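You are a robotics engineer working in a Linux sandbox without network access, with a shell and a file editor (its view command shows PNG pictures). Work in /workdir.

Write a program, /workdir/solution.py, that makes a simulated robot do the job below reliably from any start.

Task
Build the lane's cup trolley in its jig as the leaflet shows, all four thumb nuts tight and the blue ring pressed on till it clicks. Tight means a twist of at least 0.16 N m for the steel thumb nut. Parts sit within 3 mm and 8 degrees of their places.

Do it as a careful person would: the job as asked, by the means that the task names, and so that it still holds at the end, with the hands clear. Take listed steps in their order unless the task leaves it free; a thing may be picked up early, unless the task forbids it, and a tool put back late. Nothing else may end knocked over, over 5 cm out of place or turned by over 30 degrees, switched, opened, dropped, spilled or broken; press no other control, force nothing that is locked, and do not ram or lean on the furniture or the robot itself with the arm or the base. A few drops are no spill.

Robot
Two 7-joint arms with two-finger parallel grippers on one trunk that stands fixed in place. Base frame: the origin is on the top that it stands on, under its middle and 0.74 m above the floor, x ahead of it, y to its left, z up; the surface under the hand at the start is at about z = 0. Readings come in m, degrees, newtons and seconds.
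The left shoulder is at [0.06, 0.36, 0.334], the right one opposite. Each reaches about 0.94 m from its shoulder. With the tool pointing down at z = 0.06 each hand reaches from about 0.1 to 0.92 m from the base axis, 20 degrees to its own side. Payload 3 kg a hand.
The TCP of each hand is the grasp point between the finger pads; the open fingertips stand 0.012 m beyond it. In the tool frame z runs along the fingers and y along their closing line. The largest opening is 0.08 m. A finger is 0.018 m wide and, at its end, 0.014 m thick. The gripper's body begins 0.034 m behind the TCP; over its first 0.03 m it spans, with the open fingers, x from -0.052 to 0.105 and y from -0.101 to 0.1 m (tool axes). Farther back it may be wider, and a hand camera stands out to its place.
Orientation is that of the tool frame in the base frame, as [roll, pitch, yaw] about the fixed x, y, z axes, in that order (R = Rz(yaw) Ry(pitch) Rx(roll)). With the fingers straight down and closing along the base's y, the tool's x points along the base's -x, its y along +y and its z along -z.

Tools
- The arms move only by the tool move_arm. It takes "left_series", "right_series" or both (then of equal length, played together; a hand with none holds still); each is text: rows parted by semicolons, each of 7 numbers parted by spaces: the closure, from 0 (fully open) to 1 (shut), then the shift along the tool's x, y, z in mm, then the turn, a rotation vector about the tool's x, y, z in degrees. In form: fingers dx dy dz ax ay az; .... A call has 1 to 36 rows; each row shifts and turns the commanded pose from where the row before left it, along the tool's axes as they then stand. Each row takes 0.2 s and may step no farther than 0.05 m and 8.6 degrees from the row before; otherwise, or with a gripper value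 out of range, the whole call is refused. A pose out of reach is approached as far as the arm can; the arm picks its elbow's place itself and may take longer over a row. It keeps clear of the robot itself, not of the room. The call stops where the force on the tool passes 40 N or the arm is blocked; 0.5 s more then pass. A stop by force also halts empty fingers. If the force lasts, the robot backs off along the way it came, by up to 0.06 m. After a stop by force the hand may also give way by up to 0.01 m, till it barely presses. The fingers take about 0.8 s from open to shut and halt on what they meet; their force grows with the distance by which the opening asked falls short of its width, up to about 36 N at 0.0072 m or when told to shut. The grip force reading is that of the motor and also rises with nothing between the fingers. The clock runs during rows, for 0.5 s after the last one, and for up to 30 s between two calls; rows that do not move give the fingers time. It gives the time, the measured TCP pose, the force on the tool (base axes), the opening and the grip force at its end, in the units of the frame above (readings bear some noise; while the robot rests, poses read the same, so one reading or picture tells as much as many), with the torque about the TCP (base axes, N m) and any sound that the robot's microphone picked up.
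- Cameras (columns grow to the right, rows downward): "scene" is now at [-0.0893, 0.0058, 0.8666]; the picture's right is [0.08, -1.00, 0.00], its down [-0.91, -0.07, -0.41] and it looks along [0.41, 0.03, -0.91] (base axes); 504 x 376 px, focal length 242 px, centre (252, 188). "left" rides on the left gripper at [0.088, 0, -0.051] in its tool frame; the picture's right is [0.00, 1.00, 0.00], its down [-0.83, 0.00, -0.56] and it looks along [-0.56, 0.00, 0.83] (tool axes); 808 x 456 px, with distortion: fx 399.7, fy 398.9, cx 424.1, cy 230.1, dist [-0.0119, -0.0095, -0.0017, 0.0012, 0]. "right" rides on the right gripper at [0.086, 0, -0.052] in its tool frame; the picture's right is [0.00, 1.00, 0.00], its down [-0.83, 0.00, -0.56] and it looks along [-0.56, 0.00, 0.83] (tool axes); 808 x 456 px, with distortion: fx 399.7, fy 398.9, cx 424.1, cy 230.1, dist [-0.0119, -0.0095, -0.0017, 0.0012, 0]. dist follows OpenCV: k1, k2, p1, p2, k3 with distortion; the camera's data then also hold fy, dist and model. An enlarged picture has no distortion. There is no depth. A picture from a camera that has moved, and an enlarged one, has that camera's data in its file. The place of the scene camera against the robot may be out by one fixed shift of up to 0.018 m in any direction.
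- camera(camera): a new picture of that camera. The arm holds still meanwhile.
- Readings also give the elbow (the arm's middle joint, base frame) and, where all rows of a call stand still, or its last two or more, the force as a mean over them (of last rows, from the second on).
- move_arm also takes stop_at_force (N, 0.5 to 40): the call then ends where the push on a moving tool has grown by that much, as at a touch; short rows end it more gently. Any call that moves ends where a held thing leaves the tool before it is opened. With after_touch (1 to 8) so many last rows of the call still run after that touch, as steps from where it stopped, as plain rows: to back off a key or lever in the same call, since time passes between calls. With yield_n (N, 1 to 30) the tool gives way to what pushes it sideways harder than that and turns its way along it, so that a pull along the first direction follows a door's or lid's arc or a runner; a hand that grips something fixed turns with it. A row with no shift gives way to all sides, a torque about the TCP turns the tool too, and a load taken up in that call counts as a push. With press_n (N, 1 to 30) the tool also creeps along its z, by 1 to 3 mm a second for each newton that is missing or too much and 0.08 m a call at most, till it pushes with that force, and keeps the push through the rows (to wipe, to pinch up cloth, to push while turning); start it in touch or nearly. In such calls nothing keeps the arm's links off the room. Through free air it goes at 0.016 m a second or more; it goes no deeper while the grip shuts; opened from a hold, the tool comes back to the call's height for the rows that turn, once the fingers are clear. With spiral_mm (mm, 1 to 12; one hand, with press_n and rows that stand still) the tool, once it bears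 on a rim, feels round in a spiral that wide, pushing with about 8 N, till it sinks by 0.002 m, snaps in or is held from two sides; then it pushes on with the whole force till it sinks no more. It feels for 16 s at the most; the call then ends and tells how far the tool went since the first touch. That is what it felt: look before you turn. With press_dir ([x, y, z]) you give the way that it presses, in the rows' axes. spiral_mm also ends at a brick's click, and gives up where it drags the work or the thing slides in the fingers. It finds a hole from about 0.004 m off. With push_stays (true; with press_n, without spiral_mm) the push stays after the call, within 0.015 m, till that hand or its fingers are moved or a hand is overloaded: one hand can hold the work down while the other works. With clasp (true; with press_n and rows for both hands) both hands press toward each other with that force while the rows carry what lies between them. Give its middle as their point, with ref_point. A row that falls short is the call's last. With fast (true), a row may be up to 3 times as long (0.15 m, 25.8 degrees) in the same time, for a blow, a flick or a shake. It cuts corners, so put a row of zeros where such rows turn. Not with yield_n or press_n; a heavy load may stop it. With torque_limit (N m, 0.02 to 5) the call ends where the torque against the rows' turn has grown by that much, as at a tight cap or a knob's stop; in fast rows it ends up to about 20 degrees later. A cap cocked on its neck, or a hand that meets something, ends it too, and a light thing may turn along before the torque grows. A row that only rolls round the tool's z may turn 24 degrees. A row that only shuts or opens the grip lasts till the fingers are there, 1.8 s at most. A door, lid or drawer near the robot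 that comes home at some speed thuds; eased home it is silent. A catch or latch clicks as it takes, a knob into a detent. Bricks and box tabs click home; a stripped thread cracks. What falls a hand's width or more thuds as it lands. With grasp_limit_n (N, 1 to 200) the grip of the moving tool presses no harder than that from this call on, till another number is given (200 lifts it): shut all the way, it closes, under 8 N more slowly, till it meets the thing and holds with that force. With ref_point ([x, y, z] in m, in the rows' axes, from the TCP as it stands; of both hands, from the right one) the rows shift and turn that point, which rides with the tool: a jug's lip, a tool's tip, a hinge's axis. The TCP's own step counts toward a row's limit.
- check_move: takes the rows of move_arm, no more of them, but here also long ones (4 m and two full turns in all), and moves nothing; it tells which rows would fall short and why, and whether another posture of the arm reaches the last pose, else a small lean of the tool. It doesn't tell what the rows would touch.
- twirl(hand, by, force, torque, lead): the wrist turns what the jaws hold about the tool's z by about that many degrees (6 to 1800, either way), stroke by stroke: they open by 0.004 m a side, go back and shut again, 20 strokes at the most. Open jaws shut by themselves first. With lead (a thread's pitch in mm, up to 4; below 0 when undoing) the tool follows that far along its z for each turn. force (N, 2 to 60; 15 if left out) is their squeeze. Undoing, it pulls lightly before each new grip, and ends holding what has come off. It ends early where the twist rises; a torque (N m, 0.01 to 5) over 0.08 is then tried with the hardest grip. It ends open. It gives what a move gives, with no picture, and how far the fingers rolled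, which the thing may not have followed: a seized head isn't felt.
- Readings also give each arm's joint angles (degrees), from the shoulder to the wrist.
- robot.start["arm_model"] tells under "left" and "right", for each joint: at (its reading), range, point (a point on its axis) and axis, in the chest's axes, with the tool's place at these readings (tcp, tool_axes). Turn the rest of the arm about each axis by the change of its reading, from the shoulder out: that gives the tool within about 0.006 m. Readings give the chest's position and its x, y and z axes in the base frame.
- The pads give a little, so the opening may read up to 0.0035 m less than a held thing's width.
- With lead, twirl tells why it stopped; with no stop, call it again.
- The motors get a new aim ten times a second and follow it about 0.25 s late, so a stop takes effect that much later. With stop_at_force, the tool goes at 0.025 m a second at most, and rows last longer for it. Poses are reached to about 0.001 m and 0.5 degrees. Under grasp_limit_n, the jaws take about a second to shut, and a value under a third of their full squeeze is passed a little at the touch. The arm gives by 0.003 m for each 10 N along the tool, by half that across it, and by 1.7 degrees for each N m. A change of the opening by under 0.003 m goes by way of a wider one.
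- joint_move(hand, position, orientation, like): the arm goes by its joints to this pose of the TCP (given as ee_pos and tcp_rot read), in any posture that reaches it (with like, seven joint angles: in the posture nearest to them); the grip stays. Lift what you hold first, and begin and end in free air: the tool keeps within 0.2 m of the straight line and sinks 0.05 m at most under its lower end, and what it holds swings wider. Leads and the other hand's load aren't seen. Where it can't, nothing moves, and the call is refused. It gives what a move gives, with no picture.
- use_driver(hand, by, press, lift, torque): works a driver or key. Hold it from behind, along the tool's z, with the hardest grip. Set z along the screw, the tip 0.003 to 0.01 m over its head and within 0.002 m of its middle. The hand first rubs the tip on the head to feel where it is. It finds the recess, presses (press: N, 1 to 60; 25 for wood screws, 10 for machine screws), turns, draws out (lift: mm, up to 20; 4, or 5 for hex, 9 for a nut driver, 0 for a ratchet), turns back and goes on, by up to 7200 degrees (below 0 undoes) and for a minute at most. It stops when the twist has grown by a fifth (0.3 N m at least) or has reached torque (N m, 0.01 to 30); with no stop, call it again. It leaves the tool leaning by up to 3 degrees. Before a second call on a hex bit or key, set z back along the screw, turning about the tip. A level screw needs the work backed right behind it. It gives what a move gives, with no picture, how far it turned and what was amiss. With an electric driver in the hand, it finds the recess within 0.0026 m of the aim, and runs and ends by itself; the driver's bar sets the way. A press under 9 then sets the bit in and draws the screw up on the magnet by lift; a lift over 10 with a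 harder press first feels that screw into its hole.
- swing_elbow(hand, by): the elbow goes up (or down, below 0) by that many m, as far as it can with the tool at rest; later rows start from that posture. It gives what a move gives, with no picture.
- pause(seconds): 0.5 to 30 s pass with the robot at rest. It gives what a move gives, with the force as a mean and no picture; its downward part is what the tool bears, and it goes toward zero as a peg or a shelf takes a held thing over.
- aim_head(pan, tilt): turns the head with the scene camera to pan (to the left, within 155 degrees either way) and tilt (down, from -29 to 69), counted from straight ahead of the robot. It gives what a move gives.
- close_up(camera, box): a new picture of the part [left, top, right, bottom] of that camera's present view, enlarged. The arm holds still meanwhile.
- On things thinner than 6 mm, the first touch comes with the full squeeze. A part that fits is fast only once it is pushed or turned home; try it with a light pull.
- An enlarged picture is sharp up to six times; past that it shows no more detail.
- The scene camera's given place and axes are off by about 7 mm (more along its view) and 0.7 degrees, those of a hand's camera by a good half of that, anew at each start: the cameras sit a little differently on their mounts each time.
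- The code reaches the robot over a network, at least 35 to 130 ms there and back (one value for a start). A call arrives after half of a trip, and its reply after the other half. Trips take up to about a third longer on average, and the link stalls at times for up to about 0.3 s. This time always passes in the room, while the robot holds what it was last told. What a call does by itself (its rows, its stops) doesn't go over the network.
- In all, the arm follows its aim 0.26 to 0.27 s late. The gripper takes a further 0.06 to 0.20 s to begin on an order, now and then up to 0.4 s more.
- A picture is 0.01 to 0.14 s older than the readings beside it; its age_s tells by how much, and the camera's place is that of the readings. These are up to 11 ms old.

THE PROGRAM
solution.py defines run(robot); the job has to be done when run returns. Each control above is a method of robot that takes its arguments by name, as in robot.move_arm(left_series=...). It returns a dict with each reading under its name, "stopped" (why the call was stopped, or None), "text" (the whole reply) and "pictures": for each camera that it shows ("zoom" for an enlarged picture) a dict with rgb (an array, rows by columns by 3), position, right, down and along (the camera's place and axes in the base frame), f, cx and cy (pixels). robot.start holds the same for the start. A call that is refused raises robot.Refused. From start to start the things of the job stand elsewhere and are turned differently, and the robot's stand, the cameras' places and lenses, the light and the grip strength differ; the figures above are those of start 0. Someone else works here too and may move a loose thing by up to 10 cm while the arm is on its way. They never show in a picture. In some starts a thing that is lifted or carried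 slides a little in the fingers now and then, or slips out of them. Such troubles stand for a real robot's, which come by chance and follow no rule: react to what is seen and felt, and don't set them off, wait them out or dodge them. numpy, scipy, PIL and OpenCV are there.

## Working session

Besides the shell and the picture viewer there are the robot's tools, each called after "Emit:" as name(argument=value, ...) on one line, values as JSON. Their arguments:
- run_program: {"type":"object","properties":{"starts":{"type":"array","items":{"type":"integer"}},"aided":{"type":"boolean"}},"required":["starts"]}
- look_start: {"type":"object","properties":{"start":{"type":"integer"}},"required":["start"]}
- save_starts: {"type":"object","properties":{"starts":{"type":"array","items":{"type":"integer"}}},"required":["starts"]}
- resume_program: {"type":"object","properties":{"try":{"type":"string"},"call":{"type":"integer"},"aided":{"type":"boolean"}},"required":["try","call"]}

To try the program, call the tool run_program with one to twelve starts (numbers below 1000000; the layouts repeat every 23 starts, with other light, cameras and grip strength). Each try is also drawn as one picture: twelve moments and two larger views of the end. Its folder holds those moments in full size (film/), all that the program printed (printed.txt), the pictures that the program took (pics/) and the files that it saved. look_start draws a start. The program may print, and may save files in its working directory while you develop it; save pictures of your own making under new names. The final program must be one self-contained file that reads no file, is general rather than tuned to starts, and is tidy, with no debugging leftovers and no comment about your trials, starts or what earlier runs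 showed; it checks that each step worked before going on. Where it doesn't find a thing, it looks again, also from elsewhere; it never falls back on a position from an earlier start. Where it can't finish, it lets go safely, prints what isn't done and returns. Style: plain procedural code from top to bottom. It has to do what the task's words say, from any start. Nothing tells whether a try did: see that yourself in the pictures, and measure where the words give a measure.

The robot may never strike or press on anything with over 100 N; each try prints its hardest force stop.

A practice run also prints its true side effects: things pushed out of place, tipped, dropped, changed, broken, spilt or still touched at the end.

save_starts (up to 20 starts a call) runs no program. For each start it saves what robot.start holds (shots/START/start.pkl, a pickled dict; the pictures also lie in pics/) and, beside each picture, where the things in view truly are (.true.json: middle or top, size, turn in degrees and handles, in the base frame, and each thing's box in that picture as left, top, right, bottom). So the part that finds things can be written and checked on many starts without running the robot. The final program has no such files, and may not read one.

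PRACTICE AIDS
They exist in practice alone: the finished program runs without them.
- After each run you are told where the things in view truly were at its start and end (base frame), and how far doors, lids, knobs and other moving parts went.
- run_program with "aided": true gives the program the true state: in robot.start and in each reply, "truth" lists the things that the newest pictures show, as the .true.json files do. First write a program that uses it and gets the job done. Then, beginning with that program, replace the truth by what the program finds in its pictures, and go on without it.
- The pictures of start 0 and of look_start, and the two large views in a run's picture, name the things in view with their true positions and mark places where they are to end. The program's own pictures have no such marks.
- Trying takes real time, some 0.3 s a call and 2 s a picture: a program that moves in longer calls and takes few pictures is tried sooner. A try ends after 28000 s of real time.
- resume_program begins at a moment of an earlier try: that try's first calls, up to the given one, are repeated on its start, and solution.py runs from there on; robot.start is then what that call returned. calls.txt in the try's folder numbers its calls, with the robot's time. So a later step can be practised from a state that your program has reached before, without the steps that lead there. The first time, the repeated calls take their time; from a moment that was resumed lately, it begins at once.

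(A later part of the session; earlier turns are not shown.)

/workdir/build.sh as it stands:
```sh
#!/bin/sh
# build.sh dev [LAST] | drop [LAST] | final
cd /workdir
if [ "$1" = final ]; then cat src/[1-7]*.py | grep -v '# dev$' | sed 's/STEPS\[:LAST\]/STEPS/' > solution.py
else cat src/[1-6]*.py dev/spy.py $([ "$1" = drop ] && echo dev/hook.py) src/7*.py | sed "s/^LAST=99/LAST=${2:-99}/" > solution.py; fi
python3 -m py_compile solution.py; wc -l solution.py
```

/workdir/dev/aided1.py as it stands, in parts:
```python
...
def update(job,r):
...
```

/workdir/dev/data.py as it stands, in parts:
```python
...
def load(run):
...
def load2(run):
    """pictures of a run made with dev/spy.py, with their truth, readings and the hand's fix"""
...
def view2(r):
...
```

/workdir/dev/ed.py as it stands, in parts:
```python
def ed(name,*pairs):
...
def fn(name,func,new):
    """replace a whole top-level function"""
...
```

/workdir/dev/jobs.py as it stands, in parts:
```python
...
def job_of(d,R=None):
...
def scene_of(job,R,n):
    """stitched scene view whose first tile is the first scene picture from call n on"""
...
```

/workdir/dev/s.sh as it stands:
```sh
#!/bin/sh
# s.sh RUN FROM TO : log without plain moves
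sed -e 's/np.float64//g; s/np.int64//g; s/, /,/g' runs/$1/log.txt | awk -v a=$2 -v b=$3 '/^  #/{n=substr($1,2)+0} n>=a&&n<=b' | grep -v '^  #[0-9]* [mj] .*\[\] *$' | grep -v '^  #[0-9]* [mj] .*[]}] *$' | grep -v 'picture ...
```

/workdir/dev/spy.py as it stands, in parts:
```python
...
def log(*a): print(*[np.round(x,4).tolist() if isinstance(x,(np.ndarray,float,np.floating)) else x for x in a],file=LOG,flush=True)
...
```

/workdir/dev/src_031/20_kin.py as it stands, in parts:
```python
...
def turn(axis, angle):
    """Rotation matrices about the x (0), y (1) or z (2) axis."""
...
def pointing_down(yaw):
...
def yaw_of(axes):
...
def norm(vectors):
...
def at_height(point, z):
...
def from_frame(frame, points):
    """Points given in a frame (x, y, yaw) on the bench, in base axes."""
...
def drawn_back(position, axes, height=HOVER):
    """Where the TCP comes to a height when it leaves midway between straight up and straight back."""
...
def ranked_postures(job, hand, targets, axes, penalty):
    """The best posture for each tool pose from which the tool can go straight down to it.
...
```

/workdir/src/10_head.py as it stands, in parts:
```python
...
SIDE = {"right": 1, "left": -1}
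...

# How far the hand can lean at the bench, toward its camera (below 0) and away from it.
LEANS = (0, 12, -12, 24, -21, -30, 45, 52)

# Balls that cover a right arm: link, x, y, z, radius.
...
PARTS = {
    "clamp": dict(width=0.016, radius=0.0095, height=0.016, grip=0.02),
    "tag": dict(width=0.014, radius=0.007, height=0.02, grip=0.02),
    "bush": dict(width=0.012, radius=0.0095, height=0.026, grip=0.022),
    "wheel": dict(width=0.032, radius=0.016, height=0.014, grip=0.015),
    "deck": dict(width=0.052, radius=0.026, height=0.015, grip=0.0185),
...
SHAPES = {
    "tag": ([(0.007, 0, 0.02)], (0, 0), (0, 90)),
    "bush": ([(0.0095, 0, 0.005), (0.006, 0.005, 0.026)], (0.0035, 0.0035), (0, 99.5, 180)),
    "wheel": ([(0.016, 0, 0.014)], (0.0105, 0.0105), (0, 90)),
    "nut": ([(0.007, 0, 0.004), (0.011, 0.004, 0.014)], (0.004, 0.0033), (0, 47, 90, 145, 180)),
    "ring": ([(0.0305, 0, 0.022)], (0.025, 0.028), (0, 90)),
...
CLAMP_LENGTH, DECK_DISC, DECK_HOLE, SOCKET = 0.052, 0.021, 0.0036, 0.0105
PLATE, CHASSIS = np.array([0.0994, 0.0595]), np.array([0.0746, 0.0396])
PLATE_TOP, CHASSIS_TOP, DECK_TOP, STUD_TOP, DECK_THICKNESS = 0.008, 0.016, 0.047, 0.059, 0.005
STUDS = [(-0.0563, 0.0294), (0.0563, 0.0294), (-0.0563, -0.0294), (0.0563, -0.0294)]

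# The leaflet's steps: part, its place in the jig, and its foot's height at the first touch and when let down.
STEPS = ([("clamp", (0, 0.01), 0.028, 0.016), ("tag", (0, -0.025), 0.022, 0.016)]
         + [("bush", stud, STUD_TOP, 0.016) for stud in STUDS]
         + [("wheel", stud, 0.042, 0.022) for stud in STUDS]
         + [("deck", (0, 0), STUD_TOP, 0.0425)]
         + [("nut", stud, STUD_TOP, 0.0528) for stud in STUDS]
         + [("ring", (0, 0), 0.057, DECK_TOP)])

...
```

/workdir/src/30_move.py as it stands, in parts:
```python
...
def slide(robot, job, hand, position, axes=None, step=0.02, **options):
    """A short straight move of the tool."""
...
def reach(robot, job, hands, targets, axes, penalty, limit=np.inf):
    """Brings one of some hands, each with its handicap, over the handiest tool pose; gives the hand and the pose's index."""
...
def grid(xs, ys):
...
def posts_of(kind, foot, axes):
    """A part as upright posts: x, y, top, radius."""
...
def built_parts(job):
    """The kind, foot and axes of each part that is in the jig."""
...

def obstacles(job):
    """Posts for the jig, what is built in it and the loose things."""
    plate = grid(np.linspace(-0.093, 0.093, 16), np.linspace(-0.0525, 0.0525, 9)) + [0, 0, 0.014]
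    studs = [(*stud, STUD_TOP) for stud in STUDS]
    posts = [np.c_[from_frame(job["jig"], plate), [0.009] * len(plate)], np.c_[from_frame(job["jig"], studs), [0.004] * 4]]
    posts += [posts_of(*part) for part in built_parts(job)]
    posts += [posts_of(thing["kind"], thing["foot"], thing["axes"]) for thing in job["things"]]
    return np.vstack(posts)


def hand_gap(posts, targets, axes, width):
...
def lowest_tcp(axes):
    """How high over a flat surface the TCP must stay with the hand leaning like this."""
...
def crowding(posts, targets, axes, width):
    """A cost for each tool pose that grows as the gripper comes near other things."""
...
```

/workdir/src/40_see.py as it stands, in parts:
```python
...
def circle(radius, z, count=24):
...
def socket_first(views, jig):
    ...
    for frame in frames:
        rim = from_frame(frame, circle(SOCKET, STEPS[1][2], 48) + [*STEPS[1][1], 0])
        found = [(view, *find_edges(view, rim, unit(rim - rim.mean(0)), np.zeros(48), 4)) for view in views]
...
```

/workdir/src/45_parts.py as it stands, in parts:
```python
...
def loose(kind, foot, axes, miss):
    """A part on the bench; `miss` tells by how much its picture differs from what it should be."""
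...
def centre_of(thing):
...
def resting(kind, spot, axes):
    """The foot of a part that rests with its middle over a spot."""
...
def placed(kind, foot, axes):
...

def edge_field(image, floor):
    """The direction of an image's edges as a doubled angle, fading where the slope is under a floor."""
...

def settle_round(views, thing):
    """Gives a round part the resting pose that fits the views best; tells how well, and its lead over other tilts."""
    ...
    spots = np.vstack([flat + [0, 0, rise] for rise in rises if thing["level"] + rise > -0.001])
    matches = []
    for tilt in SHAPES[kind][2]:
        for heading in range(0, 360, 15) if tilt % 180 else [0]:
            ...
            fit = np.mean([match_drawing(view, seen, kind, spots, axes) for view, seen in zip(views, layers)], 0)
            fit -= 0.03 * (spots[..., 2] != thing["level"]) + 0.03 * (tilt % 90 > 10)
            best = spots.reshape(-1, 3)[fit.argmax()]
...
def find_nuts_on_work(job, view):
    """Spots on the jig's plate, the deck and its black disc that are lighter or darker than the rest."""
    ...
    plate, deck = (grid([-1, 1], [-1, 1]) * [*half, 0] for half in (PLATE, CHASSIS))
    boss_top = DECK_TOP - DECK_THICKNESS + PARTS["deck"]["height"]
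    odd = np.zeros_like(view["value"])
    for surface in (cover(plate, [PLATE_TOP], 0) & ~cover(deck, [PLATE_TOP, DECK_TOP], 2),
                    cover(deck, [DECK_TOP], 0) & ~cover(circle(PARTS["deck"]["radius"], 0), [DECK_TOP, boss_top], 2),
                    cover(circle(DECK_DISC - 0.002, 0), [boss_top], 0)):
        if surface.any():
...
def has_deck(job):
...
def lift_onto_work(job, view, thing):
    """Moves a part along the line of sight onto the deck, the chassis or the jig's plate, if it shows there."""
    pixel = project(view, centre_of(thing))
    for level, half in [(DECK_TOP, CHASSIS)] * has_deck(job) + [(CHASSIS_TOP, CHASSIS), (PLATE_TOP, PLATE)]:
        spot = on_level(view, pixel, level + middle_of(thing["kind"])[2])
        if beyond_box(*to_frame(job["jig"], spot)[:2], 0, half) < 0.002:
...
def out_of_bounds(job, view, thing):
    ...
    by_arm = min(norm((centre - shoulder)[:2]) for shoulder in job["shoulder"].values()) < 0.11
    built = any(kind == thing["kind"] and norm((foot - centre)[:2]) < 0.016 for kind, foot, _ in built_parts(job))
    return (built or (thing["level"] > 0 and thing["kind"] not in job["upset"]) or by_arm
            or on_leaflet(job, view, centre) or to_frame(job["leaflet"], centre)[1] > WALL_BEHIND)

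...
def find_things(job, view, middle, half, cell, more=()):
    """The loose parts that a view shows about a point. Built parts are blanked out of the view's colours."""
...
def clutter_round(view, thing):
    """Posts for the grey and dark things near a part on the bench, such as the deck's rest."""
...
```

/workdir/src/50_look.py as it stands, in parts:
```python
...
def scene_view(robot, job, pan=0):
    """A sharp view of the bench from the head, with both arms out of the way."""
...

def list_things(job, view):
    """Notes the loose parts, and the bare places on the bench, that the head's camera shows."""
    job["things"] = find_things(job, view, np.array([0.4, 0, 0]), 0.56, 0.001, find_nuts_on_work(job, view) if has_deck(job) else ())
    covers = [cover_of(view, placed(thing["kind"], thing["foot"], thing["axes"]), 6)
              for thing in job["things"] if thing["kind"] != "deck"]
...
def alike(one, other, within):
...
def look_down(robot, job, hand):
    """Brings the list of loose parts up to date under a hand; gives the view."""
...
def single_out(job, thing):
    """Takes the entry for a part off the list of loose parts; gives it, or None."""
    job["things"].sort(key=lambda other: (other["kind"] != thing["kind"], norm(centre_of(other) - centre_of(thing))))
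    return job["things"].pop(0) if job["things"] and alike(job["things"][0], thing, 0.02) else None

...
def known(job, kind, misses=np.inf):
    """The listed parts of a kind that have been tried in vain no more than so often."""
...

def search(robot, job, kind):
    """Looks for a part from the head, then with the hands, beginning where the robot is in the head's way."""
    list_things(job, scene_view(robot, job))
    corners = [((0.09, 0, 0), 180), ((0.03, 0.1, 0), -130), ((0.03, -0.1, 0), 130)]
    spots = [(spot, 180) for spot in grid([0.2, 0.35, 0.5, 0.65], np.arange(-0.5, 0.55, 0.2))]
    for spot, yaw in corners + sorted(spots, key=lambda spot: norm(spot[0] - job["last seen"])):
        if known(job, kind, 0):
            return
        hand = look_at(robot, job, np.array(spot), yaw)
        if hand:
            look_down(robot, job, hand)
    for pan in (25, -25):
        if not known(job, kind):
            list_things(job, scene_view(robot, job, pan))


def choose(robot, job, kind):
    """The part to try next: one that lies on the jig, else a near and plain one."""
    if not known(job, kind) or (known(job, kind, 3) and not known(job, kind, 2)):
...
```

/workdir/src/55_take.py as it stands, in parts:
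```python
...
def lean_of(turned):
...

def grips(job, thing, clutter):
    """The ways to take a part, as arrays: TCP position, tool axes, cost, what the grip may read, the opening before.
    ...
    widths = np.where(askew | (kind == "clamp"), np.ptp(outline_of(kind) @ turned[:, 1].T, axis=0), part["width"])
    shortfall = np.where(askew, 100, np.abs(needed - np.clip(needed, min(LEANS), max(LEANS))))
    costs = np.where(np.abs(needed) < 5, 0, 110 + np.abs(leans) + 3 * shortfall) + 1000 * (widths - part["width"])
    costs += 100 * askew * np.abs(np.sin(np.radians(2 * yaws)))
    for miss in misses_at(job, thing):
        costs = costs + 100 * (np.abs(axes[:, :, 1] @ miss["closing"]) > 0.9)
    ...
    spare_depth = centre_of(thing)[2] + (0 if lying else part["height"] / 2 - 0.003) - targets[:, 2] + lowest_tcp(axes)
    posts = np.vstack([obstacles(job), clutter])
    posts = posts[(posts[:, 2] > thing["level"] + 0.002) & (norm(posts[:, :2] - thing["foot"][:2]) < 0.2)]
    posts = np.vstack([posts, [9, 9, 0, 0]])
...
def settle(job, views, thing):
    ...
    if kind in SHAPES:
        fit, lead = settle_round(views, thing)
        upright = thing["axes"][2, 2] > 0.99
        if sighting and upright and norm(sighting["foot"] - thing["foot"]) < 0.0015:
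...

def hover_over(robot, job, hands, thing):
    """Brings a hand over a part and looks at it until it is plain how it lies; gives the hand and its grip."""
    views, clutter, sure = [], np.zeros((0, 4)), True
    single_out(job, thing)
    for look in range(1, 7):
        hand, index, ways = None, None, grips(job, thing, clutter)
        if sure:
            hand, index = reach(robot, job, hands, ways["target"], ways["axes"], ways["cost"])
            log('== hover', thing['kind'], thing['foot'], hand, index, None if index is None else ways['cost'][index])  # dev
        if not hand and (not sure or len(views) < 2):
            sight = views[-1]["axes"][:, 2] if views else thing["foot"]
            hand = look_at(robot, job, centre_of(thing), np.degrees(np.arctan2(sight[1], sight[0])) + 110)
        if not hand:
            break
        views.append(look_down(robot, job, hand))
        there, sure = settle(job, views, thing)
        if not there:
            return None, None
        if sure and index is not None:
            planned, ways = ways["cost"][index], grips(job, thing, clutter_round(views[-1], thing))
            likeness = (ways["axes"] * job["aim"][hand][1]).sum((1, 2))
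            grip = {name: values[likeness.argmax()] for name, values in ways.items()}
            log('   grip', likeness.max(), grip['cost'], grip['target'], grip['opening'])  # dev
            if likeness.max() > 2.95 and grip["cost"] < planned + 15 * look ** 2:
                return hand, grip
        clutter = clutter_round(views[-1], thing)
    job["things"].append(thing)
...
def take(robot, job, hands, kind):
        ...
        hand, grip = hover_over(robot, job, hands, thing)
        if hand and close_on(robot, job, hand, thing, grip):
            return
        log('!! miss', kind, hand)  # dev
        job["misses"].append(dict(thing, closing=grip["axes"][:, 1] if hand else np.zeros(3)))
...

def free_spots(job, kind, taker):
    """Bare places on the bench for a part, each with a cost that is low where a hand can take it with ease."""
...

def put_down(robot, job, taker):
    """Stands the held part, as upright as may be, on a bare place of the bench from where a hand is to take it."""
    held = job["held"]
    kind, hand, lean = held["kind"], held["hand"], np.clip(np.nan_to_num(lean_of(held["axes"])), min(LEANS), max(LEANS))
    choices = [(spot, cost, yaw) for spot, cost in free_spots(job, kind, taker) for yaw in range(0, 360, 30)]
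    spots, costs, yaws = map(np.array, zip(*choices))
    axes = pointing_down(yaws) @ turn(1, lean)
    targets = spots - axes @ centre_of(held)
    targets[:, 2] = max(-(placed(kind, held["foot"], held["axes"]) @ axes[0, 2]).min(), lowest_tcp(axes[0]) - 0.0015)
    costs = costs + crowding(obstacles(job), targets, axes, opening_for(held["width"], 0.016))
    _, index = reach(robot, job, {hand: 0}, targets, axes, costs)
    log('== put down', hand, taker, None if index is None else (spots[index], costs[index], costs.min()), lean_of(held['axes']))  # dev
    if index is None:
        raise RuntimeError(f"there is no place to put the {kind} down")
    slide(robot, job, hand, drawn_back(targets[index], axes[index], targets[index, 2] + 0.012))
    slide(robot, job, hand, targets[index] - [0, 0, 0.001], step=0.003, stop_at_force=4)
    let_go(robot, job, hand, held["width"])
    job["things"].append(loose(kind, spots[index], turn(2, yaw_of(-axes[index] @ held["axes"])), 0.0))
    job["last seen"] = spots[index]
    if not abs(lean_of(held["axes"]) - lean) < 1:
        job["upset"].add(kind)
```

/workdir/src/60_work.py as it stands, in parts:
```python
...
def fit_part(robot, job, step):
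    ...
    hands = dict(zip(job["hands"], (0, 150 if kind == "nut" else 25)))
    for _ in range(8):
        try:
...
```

View /tmp/v.png

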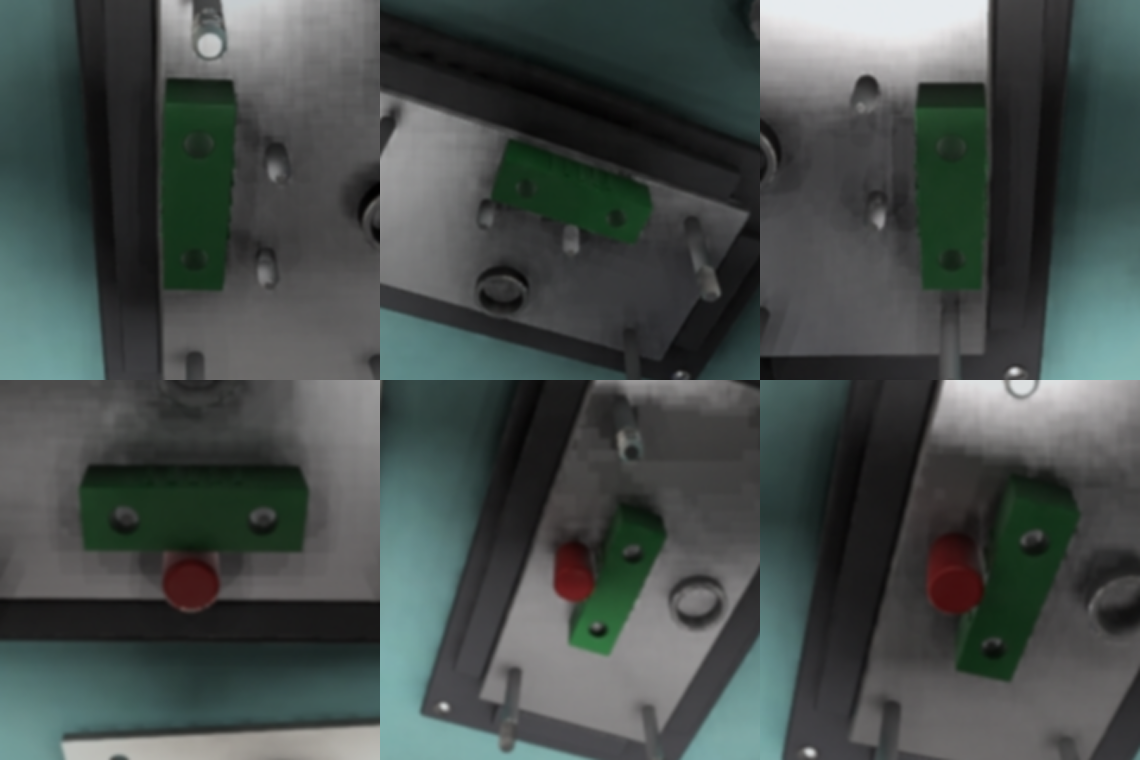

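```bash
cd /workdir; cat > /tmp/p.py <<'E'
exec(open('dev/ed.py').read())
ed('10','''# How far the hand can lean at the bench, toward its camera (below 0) and away from it.
LEANS = (0, 12, -12, 24, -21, -30, 45, 52)
''','''# How far the hand can lean at the bench, toward its camera (below 0) and away from it,
# and the tilt from which a part that is let go still rocks upright.
LEANS, RIGHTS_ITSELF = (0, 12, -12, 24, -21, -30, 45, 52), 28
''','''PLATE_TOP, CHASSIS_TOP, DECK_TOP, STUD_TOP, DECK_THICKNESS = 0.008, 0.016, 0.047, 0.059, 0.005
''','''PLATE_TOP, CHASSIS_TOP, SOCKET_TOP, PIN_TOP = 0.008, 0.016, 0.022, 0.028
DECK_TOP, BOSS_TOP, STUD_TOP, DECK_THICKNESS = 0.047, 0.057, 0.059, 0.005
CLAMP_PLACE, TAG_PLACE, PINS = (0, 0.01), (0, -0.025), [(-0.016, 0.01), (0.016, 0.01)]
''','[("clamp", (0, 0.01), 0.028, 0.016), ("tag", (0, -0.025), 0.022, 0.016)]','[("clamp", CLAMP_PLACE, PIN_TOP, CHASSIS_TOP), ("tag", TAG_PLACE, SOCKET_TOP, CHASSIS_TOP)]',
'("bush", stud, STUD_TOP, 0.016)','("bush", stud, STUD_TOP, CHASSIS_TOP)','("ring", (0, 0), 0.057, DECK_TOP)','("ring", (0, 0), BOSS_TOP, DECK_TOP)')
ed('40','circle(SOCKET, STEPS[1][2], 48) + [*STEPS[1][1], 0]','circle(SOCKET, SOCKET_TOP, 48) + [*TAG_PLACE, 0]')
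fn('30','obstacles','''def obstacles(job):
    """Posts for the jig, what is built in it and the loose things."""
    plate = grid(np.linspace(-0.093, 0.093, 16), np.linspace(-0.0525, 0.0525, 9))
    fixed = np.array([(x, y, 0.014, 0.009) for x, y, _ in plate] + [(*stud, STUD_TOP, 0.004) for stud in STUDS]
                     + [(*pin, PIN_TOP, 0.003) for pin in PINS] + [(*TAG_PLACE, SOCKET_TOP, SOCKET)])
    posts = [np.c_[from_frame(job["jig"], fixed[:, :3]), fixed[:, 3]]]
    posts += [posts_of(*part) for part in built_parts(job)]
    posts += [posts_of(thing["kind"], thing["foot"], thing["axes"]) for thing in job["things"]]
    return np.vstack(posts)
''')
ed('45','def settle_round(views, thing):','def settle_round(job, views, thing):',
'''    matches = []
    for tilt in SHAPES''','''    doubt, matches = 0.03 * (spots[..., 2] != thing["level"]) + is_built(job, kind, spots), []
    for tilt in SHAPES''','fit -= 0.03 * (spots[..., 2] != thing["level"]) + 0.03 * (tilt % 90 > 10)','fit -= doubt + 0.03 * (tilt % 90 > 10)',
'def edge_field(','''def is_built(job, kind, points):
    """Whether a part of this kind has been built in at each of some points."""
    return np.any([(other == kind) & (norm((foot - points)[..., :2]) < 0.015) for other, foot, _ in built_parts(job)], 0)


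def edge_field(''','''    built = any(kind == thing["kind"] and norm((foot - centre)[:2]) < 0.016 for kind, foot, _ in built_parts(job))
    return (built or (thing["level"] > 0 and thing["kind"] not in job["upset"]) or by_arm
            or on_leaflet''','''    return (is_built(job, thing["kind"], centre) or (thing["level"] > 0 and thing["kind"] not in job["upset"])
            or by_arm or on_leaflet''',
'''    boss_top = DECK_TOP - DECK_THICKNESS + PARTS["deck"]["height"]
''','','[DECK_TOP, boss_top]','[DECK_TOP, BOSS_TOP]','[boss_top]','[BOSS_TOP]',
'''    for level, half in [(DECK_TOP, CHASSIS)] * has_deck(job) + [(CHASSIS_TOP, CHASSIS), (PLATE_TOP, PLATE)]:
''','''    on_deck = [(BOSS_TOP, [0.75 * DECK_DISC] * 2), (DECK_TOP, CHASSIS)] if has_deck(job) else []
    for level, half in on_deck + [(CHASSIS_TOP, CHASSIS), (PLATE_TOP, PLATE)]:
''','onto the deck, the chassis or the jig\'s plate, if it shows there','onto the boss, the deck, the chassis or the plate, if it shows there')
ed('50','alike(job["things"][0], thing, 0.02)','alike(job["things"][0], thing, 0.03)',
'''def list_things(job, view):
    """Notes the loose parts, and the bare places on the bench, that the head's camera shows."""
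    job["things"] = find_things(job, view, np.array([0.4, 0, 0]), 0.56, 0.001, find_nuts_on_work(job, view) if has_deck(job) else ())
''','''def list_things(job, view, pan=0):
    """Notes the loose parts, and the bare places on the bench, that the head's camera shows."""
    on_work = find_nuts_on_work(job, view) if has_deck(job) else ()
    job["things"] = find_things(job, view, turn(2, pan) @ [0.4, 0, 0], 0.56, 0.001, on_work)
''')
fn('50','search','''def search(robot, job, kind):
    """Looks for a part from the head, then with the hands, beginning where the robot is in the head's way."""
    for pan in (25, -25, 0) if kind in job["upset"] else (0,):
        pass
''')
fn('50','search','''def search(robot, job, kind):
    """Looks for a part from the head and with the hands: near the trunk, out to the sides, then all over the bench."""
    def look_over(spots):
        for spot, yaw in spots:
            hand = None if known(job, kind, 0) else look_at(robot, job, np.array(spot), yaw)
            if hand:
                look_down(robot, job, hand)

    list_things(job, scene_view(robot, job))
    look_over([((0.09, 0, 0), 180), ((0.03, 0.1, 0), -130), ((0.03, -0.1, 0), 130)])
    for pan in (30, -30):
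        if not known(job, kind, 0):
            view = scene_view(robot, job, pan)
            beyond = find_things(job, view, turn(2, pan) @ [0.4, 0, 0], 0.56, 0.001)
            job["things"] += [new for new in beyond if not any(alike(new, old, 0.03) for old in job["things"])]
    spots = grid([0.2, 0.35, 0.5, 0.65], np.arange(-0.5, 0.55, 0.2))
    look_over((spot, 180) for spot in sorted(spots, key=lambda spot: norm(spot - job["last seen"])))
''')
ed('50','def list_things(job, view, pan=0):','def list_things(job, view):','find_things(job, view, turn(2, pan) @ [0.4, 0, 0], 0.56, 0.001, on_work)','find_things(job, view, np.array([0.4, 0, 0]), 0.56, 0.001, on_work)')
ed('55','def grips(job, thing, clutter):','''def shortfall(lean):
    return np.abs(lean - np.clip(lean, min(LEANS), max(LEANS)))


def setting_lean(needed):
    """The lean for putting a part down: the one that stands it up, or if that is too far, the one that lays it flat."""
    return np.nan_to_num(np.where(shortfall(needed) < RIGHTS_ITSELF, needed, needed - 90 * np.sign(needed)))


def grips(job, thing, posts):''',
'''    shortfall = np.where(askew, 100, np.abs(needed - np.clip(needed, min(LEANS), max(LEANS))))
    costs = np.where(np.abs(needed) < 5, 0, 110 + np.abs(leans) + 3 * shortfall) + 1000 * (widths - part["width"])
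    costs += 100 * askew * np.abs(np.sin(np.radians(2 * yaws)))
''','''    setting = setting_lean(needed)
    costs = np.where(np.abs(needed) < 5, 0, 110 + np.abs(leans) + 3 * shortfall(setting) + 200 * (setting != needed))
    costs += 1000 * (widths - part["width"]) + askew * (100 + 100 * np.abs(np.sin(np.radians(2 * yaws))))
''','''    posts = np.vstack([obstacles(job), clutter])
''','',
'''        fit, lead = settle_round(views, thing)
''','''        if sighting and len(views) == 1 and not alike(sighting, thing, 0.008):
            thing.update(sighting)
        fit, lead = settle_round(job, views, thing)
''')
fn('55','hover_over','''def hover_over(robot, job, hands, thing):
    """Brings a hand over a part and looks at it until it is plain how it lies; gives the hand and its grip."""
    single_out(job, thing)
    views, ways, sure = [], grips(job, thing, obstacles(job)), True
    for look in range(1, 7):
        hand, index = reach(robot, job, hands, ways["target"], ways["axes"], ways["cost"]) if sure else (None, None)
        if sure: log('== hover', thing['kind'], thing['foot'], hand, index, None if index is None else ways['cost'][index])  # dev
        if not hand and (not sure or len(views) < 2):
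            sight = views[-1]["axes"][:, 2] if views else thing["foot"]
            hand = look_at(robot, job, centre_of(thing), np.degrees(np.arctan2(sight[1], sight[0])) + 110)
        if not hand:
            break
        views.append(look_down(robot, job, hand))
        there, sure = settle(job, views, thing)
        if not there:
            return None, None
        planned, ways = ways["cost"], grips(job, thing, np.vstack([obstacles(job), clutter_round(views[-1], thing)]))
        if sure and index is not None:
            likeness = (ways["axes"] * job["aim"][hand][1]).sum((1, 2))
            grip = {name: values[likeness.argmax()] for name, values in ways.items()}
            log('   grip', likeness.max(), grip['cost'], grip['target'], grip['opening'])  # dev
            if likeness.max() > 2.95 and grip["cost"] < planned[index] + 15 * look ** 2:
                return hand, grip
    job["things"].append(thing)
    return None, None
''')
ed('55','''        if hand and close_on(robot, job, hand, thing, grip):
''','''        if hand and close_on(robot, job, hand, thing, grip):
            job["misses"] = [miss for miss in job["misses"] if not alike(miss, thing, 0.015)]
''')
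fn('55','free_spots','''def free_spots(job, kind):
    """Bare places on the bench for a part, well apart, each with a cost that is low for a roomy one near the jig."""
    posts, spots, bare = obstacles(job), job["bare"][:, :3], job["bare"][:, 3]
    room = np.minimum(bare, (norm(spots[:, None, :2] - posts[:, :2]) - posts[:, 3]).min(1))
    room -= {"deck": norm(CHASSIS), "clamp": CLAMP_LENGTH / 2}.get(kind, PARTS[kind]["radius"])
    costs = 6000 * np.maximum(0, 0.045 - room) + 100 * norm(spots - at_height(job["jig"], 0))
    chosen = []
    for spot, cost in sorted(zip(spots[room > 0.005], costs[room > 0.005]), key=lambda pair: pair[1]):
        if len(chosen) < 30 and all(norm(spot - other) > 0.06 for other, _ in chosen):
            chosen.append((spot, cost))
    return chosen


def cost_of_taking(job, hand, kind, rest, spots, yaws):
    """What the best grips would cost a hand, with a part's axes at rest turned by each yaw, at each spot."""
    ways = grips(job, loose(kind, resting(kind, np.zeros(3), rest), rest, 0.0), np.zeros((0, 4)))
    costs, turned = np.full(len(spots), 400.0), turn(2, yaws)
    for way in ways["cost"].argsort()[:3]:
        targets, axes = spots + turned @ ways["target"][way], turned @ ways["axes"][way]
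        extra = ways["cost"][way] - ways["cost"].min() + crowding(obstacles(job), targets, axes, ways["opening"][way])
        for cost, _, index, _ in ranked_postures(job, hand, targets, axes, extra):
            costs[index] = min(costs[index], cost)
    return costs
''')
fn('55','put_down','''def put_down(robot, job, taker):
    """Puts the held part down, upright if it can, on a bare place of the bench where a hand can take it well."""
    held = job["held"]
    kind, hand, needed = held["kind"], held["hand"], lean_of(held["axes"])
    tool = pointing_down(0) @ turn(1, np.clip(setting_lean(needed), min(LEANS), max(LEANS)))
    up = tool @ held["axes"][:, 2]
    rest = (turn(2, yaw_of(-tool @ held["axes"])) if up[2] > 0.8
            else turn(2, np.degrees(np.arctan2(up[0], -up[1]))) @ turn(0, 90))
    choices = [(spot, cost, yaw) for spot, cost in free_spots(job, kind) for yaw in range(0, 360, 30)]
    spots, costs, yaws = map(np.array, zip(*choices))
    axes = turn(2, yaws) @ tool
    targets = spots - axes @ centre_of(held)
    targets[:, 2] = max(-(placed(kind, held["foot"], held["axes"]) @ tool[2]).min(), lowest_tcp(tool) - 0.0015)
    costs += crowding(obstacles(job), targets, axes, opening_for(held["width"], 0.016))
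    costs += cost_of_taking(job, taker, kind, rest, spots, yaws)
    _, index = reach(robot, job, {hand: 0}, targets, axes, costs)
    log('== put down', hand, taker, None if index is None else (spots[index], costs[index], costs.min()), needed, up)  # dev
    if index is None:
        raise RuntimeError(f"there is no place to put the {kind} down")
    slide(robot, job, hand, drawn_back(targets[index], axes[index], targets[index, 2] + 0.012))
    slide(robot, job, hand, targets[index] - [0, 0, 0.001], step=0.003, stop_at_force=4)
    let_go(robot, job, hand, held["width"])
    rest = turn(2, yaws[index]) @ rest
    job["things"].append(loose(kind, resting(kind, spots[index], rest), rest, 0.0))
    job["last seen"] = spots[index]
    if up[2] < 0.999:
        job["upset"].add(kind)
''')
ed('60','for _ in range(8):','for _ in range(10):')
E
python3 /tmp/p.py; ./build.sh drop; cat > /tmp/k.py <<'E'
exec(open('dev/jobs.py').read())
S=pickle.load(open('/tmp/S.pkl','rb')); G={}
for x in S: G.setdefault((x['s'],tuple(x['c'].round(3))),[]).append(x)
for k,X in G.items():
    V=[view2(x['r']) for x in X]; c=X[0]['c']; job=X[0]['job']; job['upset']={'nut'}; job['things']=[]
    t=loose('nut',at_height(c,.047)+[.004,-.004,0],np.eye(3),0); t['level']=.047; out=[]
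    for n in range(1,len(V)+1): out.append(settle(job,V[:n],t))
    W=grips(job,t,obstacles(job)); opts=sorted([o for h in SIDE for o in ranked_postures(job,h,W['target'],W['axes'],W['cost'])],key=lambda o:o[0])
    line=f"{k[0]} z{c[2]*1000:.0f} t{X[0]['tilt']} {np.array(out,int).tolist()} t{np.degrees(np.arccos(t['axes'][2,2])):3.0f} e{norm(centre_of(t)-c)*1000:4.1f} lvl {t['level']:.3f}"
    if opts:
        i=opts[0][2]; line+=f" cost {W['cost'][i]:.0f}/{opts[0][0]:.0f} lean {np.degrees(np.arcsin(-W['axes'][i][2,0])):.0f} need {lean_of(in_tool_axes(t,W['axes'][i])):.0f} z{W['target'][i][2]*1000:.1f} o{W['opening'][i]*1000:.0f}"
    print(line)
# put-down planning
for s in (30,24,29):
    d=f'runs/031_start{s}'; R=load2(d); job=job_of(d,R); list_things(job,scene_of(job,R,0)[0])
    ch=[(p,c,y) for p,c in free_spots(job,'bush') for y in range(0,360,30)]; spots,costs,yaws=map(np.array,zip(*ch))
    for hand in SIDE:
      for rest in (np.eye(3),turn(0,90)):
        t0=time.time(); c=cost_of_taking(job,hand,'bush',rest,spots,yaws); print(s,hand,len(spots),(c<400).sum(),(c<60).sum(),np.sort(c+costs)[[0,5,20]].round(),spots[(c+costs).argmin()],round(time.time()-t0,1))
E
python3 /tmp/k.py
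```

```text
1671 solution.py
26 z64 t0 [[1, 0], [1, 1], [1, 1], [1, 1]] t  0 e 0.9 lvl 0.057 cost 0/3 lean -0 need 0 z71.5 o38
27 z54 t180 [[1, 0], [1, 1]] t180 e 1.1 lvl 0.047 cost 366/384 lean 30 need 150 z63.4 o38
27 z54 t180 [[1, 0], [1, 1], [1, 1], [1, 1]] t180 e 0.1 lvl 0.047 cost 373/390 lean 30 need 150 z63.4 o38
29 z54 t180 [[1, 0], [1, 0], [1, 1], [1, 1]] t180 e 0.6 lvl 0.047 cost 390/404 lean 21 need 159 z62.9 o38
29 z54 t180 [[1, 0]] t180 e 1.0 lvl 0.047 cost 379/396 lean 30 need 150 z63.4 o38
29 z54 t180 [[1, 0], [1, 1], [1, 1], [1, 1]] t180 e 1.4 lvl 0.047 cost 400/422 lean 30 need 150 z67.4 o38
31 z59 t149 [[1, 0], [1, 1]] t145 e 0.4 lvl 0.047 cost 331/338 lean -0 need 146 z62.4 o38
31 z58 t90 [[1, 0], [1, 1], [1, 1], [1, 1]] t 90 e 0.1 lvl 0.047 cost 191/211 lean 30 need 60 z67.4 o38
33 z60 t0 [[1, 0], [1, 1], [1, 1], [1, 1]] t  0 e 1.1 lvl 0.052 cost 0/2 lean -0 need 0 z66.5 o38
36 z61 t36 [[1, 0], [1, 0]] t 47 e 1.8 lvl 0.052 cost 110/117 lean -0 need 47 z70.3 o38
30 right 360 157 127 [26. 27. 30.] [0.494 0.224 0.   ] 3.0
30 right 360 107 43 [39. 56. 66.] [0.142 0.08  0.   ] 1.9
30 left 360 183 161 [19. 23. 29.] [0.494 0.224 0.   ] 3.7
30 left 360 140 76 [31. 43. 56.] [0.494 0.224 0.   ] 2.6
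24 right 360 210 173 [24. 28. 37.] [ 0.526 -0.112  0.   ] 3.9
24 right 360 148 79 [41. 52. 64.] [ 0.398 -0.304  0.   ] 2.5
24 left 360 163 149 [18. 19. 23.] [ 0.222 -0.16   0.   ] 2.9
24 left 360 110 38 [34. 56. 69.] [ 0.158 -0.048  0.   ] 1.8
29 right 360 131 97 [27. 29. 33.] [0.494 0.24  0.   ] 2.2
29 right 360 94 35 [41. 58. 72.] [0.478 0.304 0.   ] 1.5
29 left 360 189 171 [20. 22. 26.] [0.494 0.24  0.   ] 3.7
29 left 360 148 76 [34. 40. 50.] [0.494 0.24  0.   ] 2.1
```

```bash
cd /workdir; sed -i 's/^DROP=.*/DROP=dict(clamp=.3,tag=.4,bush=.15,wheel=.06,deck=.35,nut=.3,ring=.25)/' dev/hook.py; ./build.sh drop; rm -rf dev/src_032; cp -r src dev/src_032
```

```text
1671 solution.py
```

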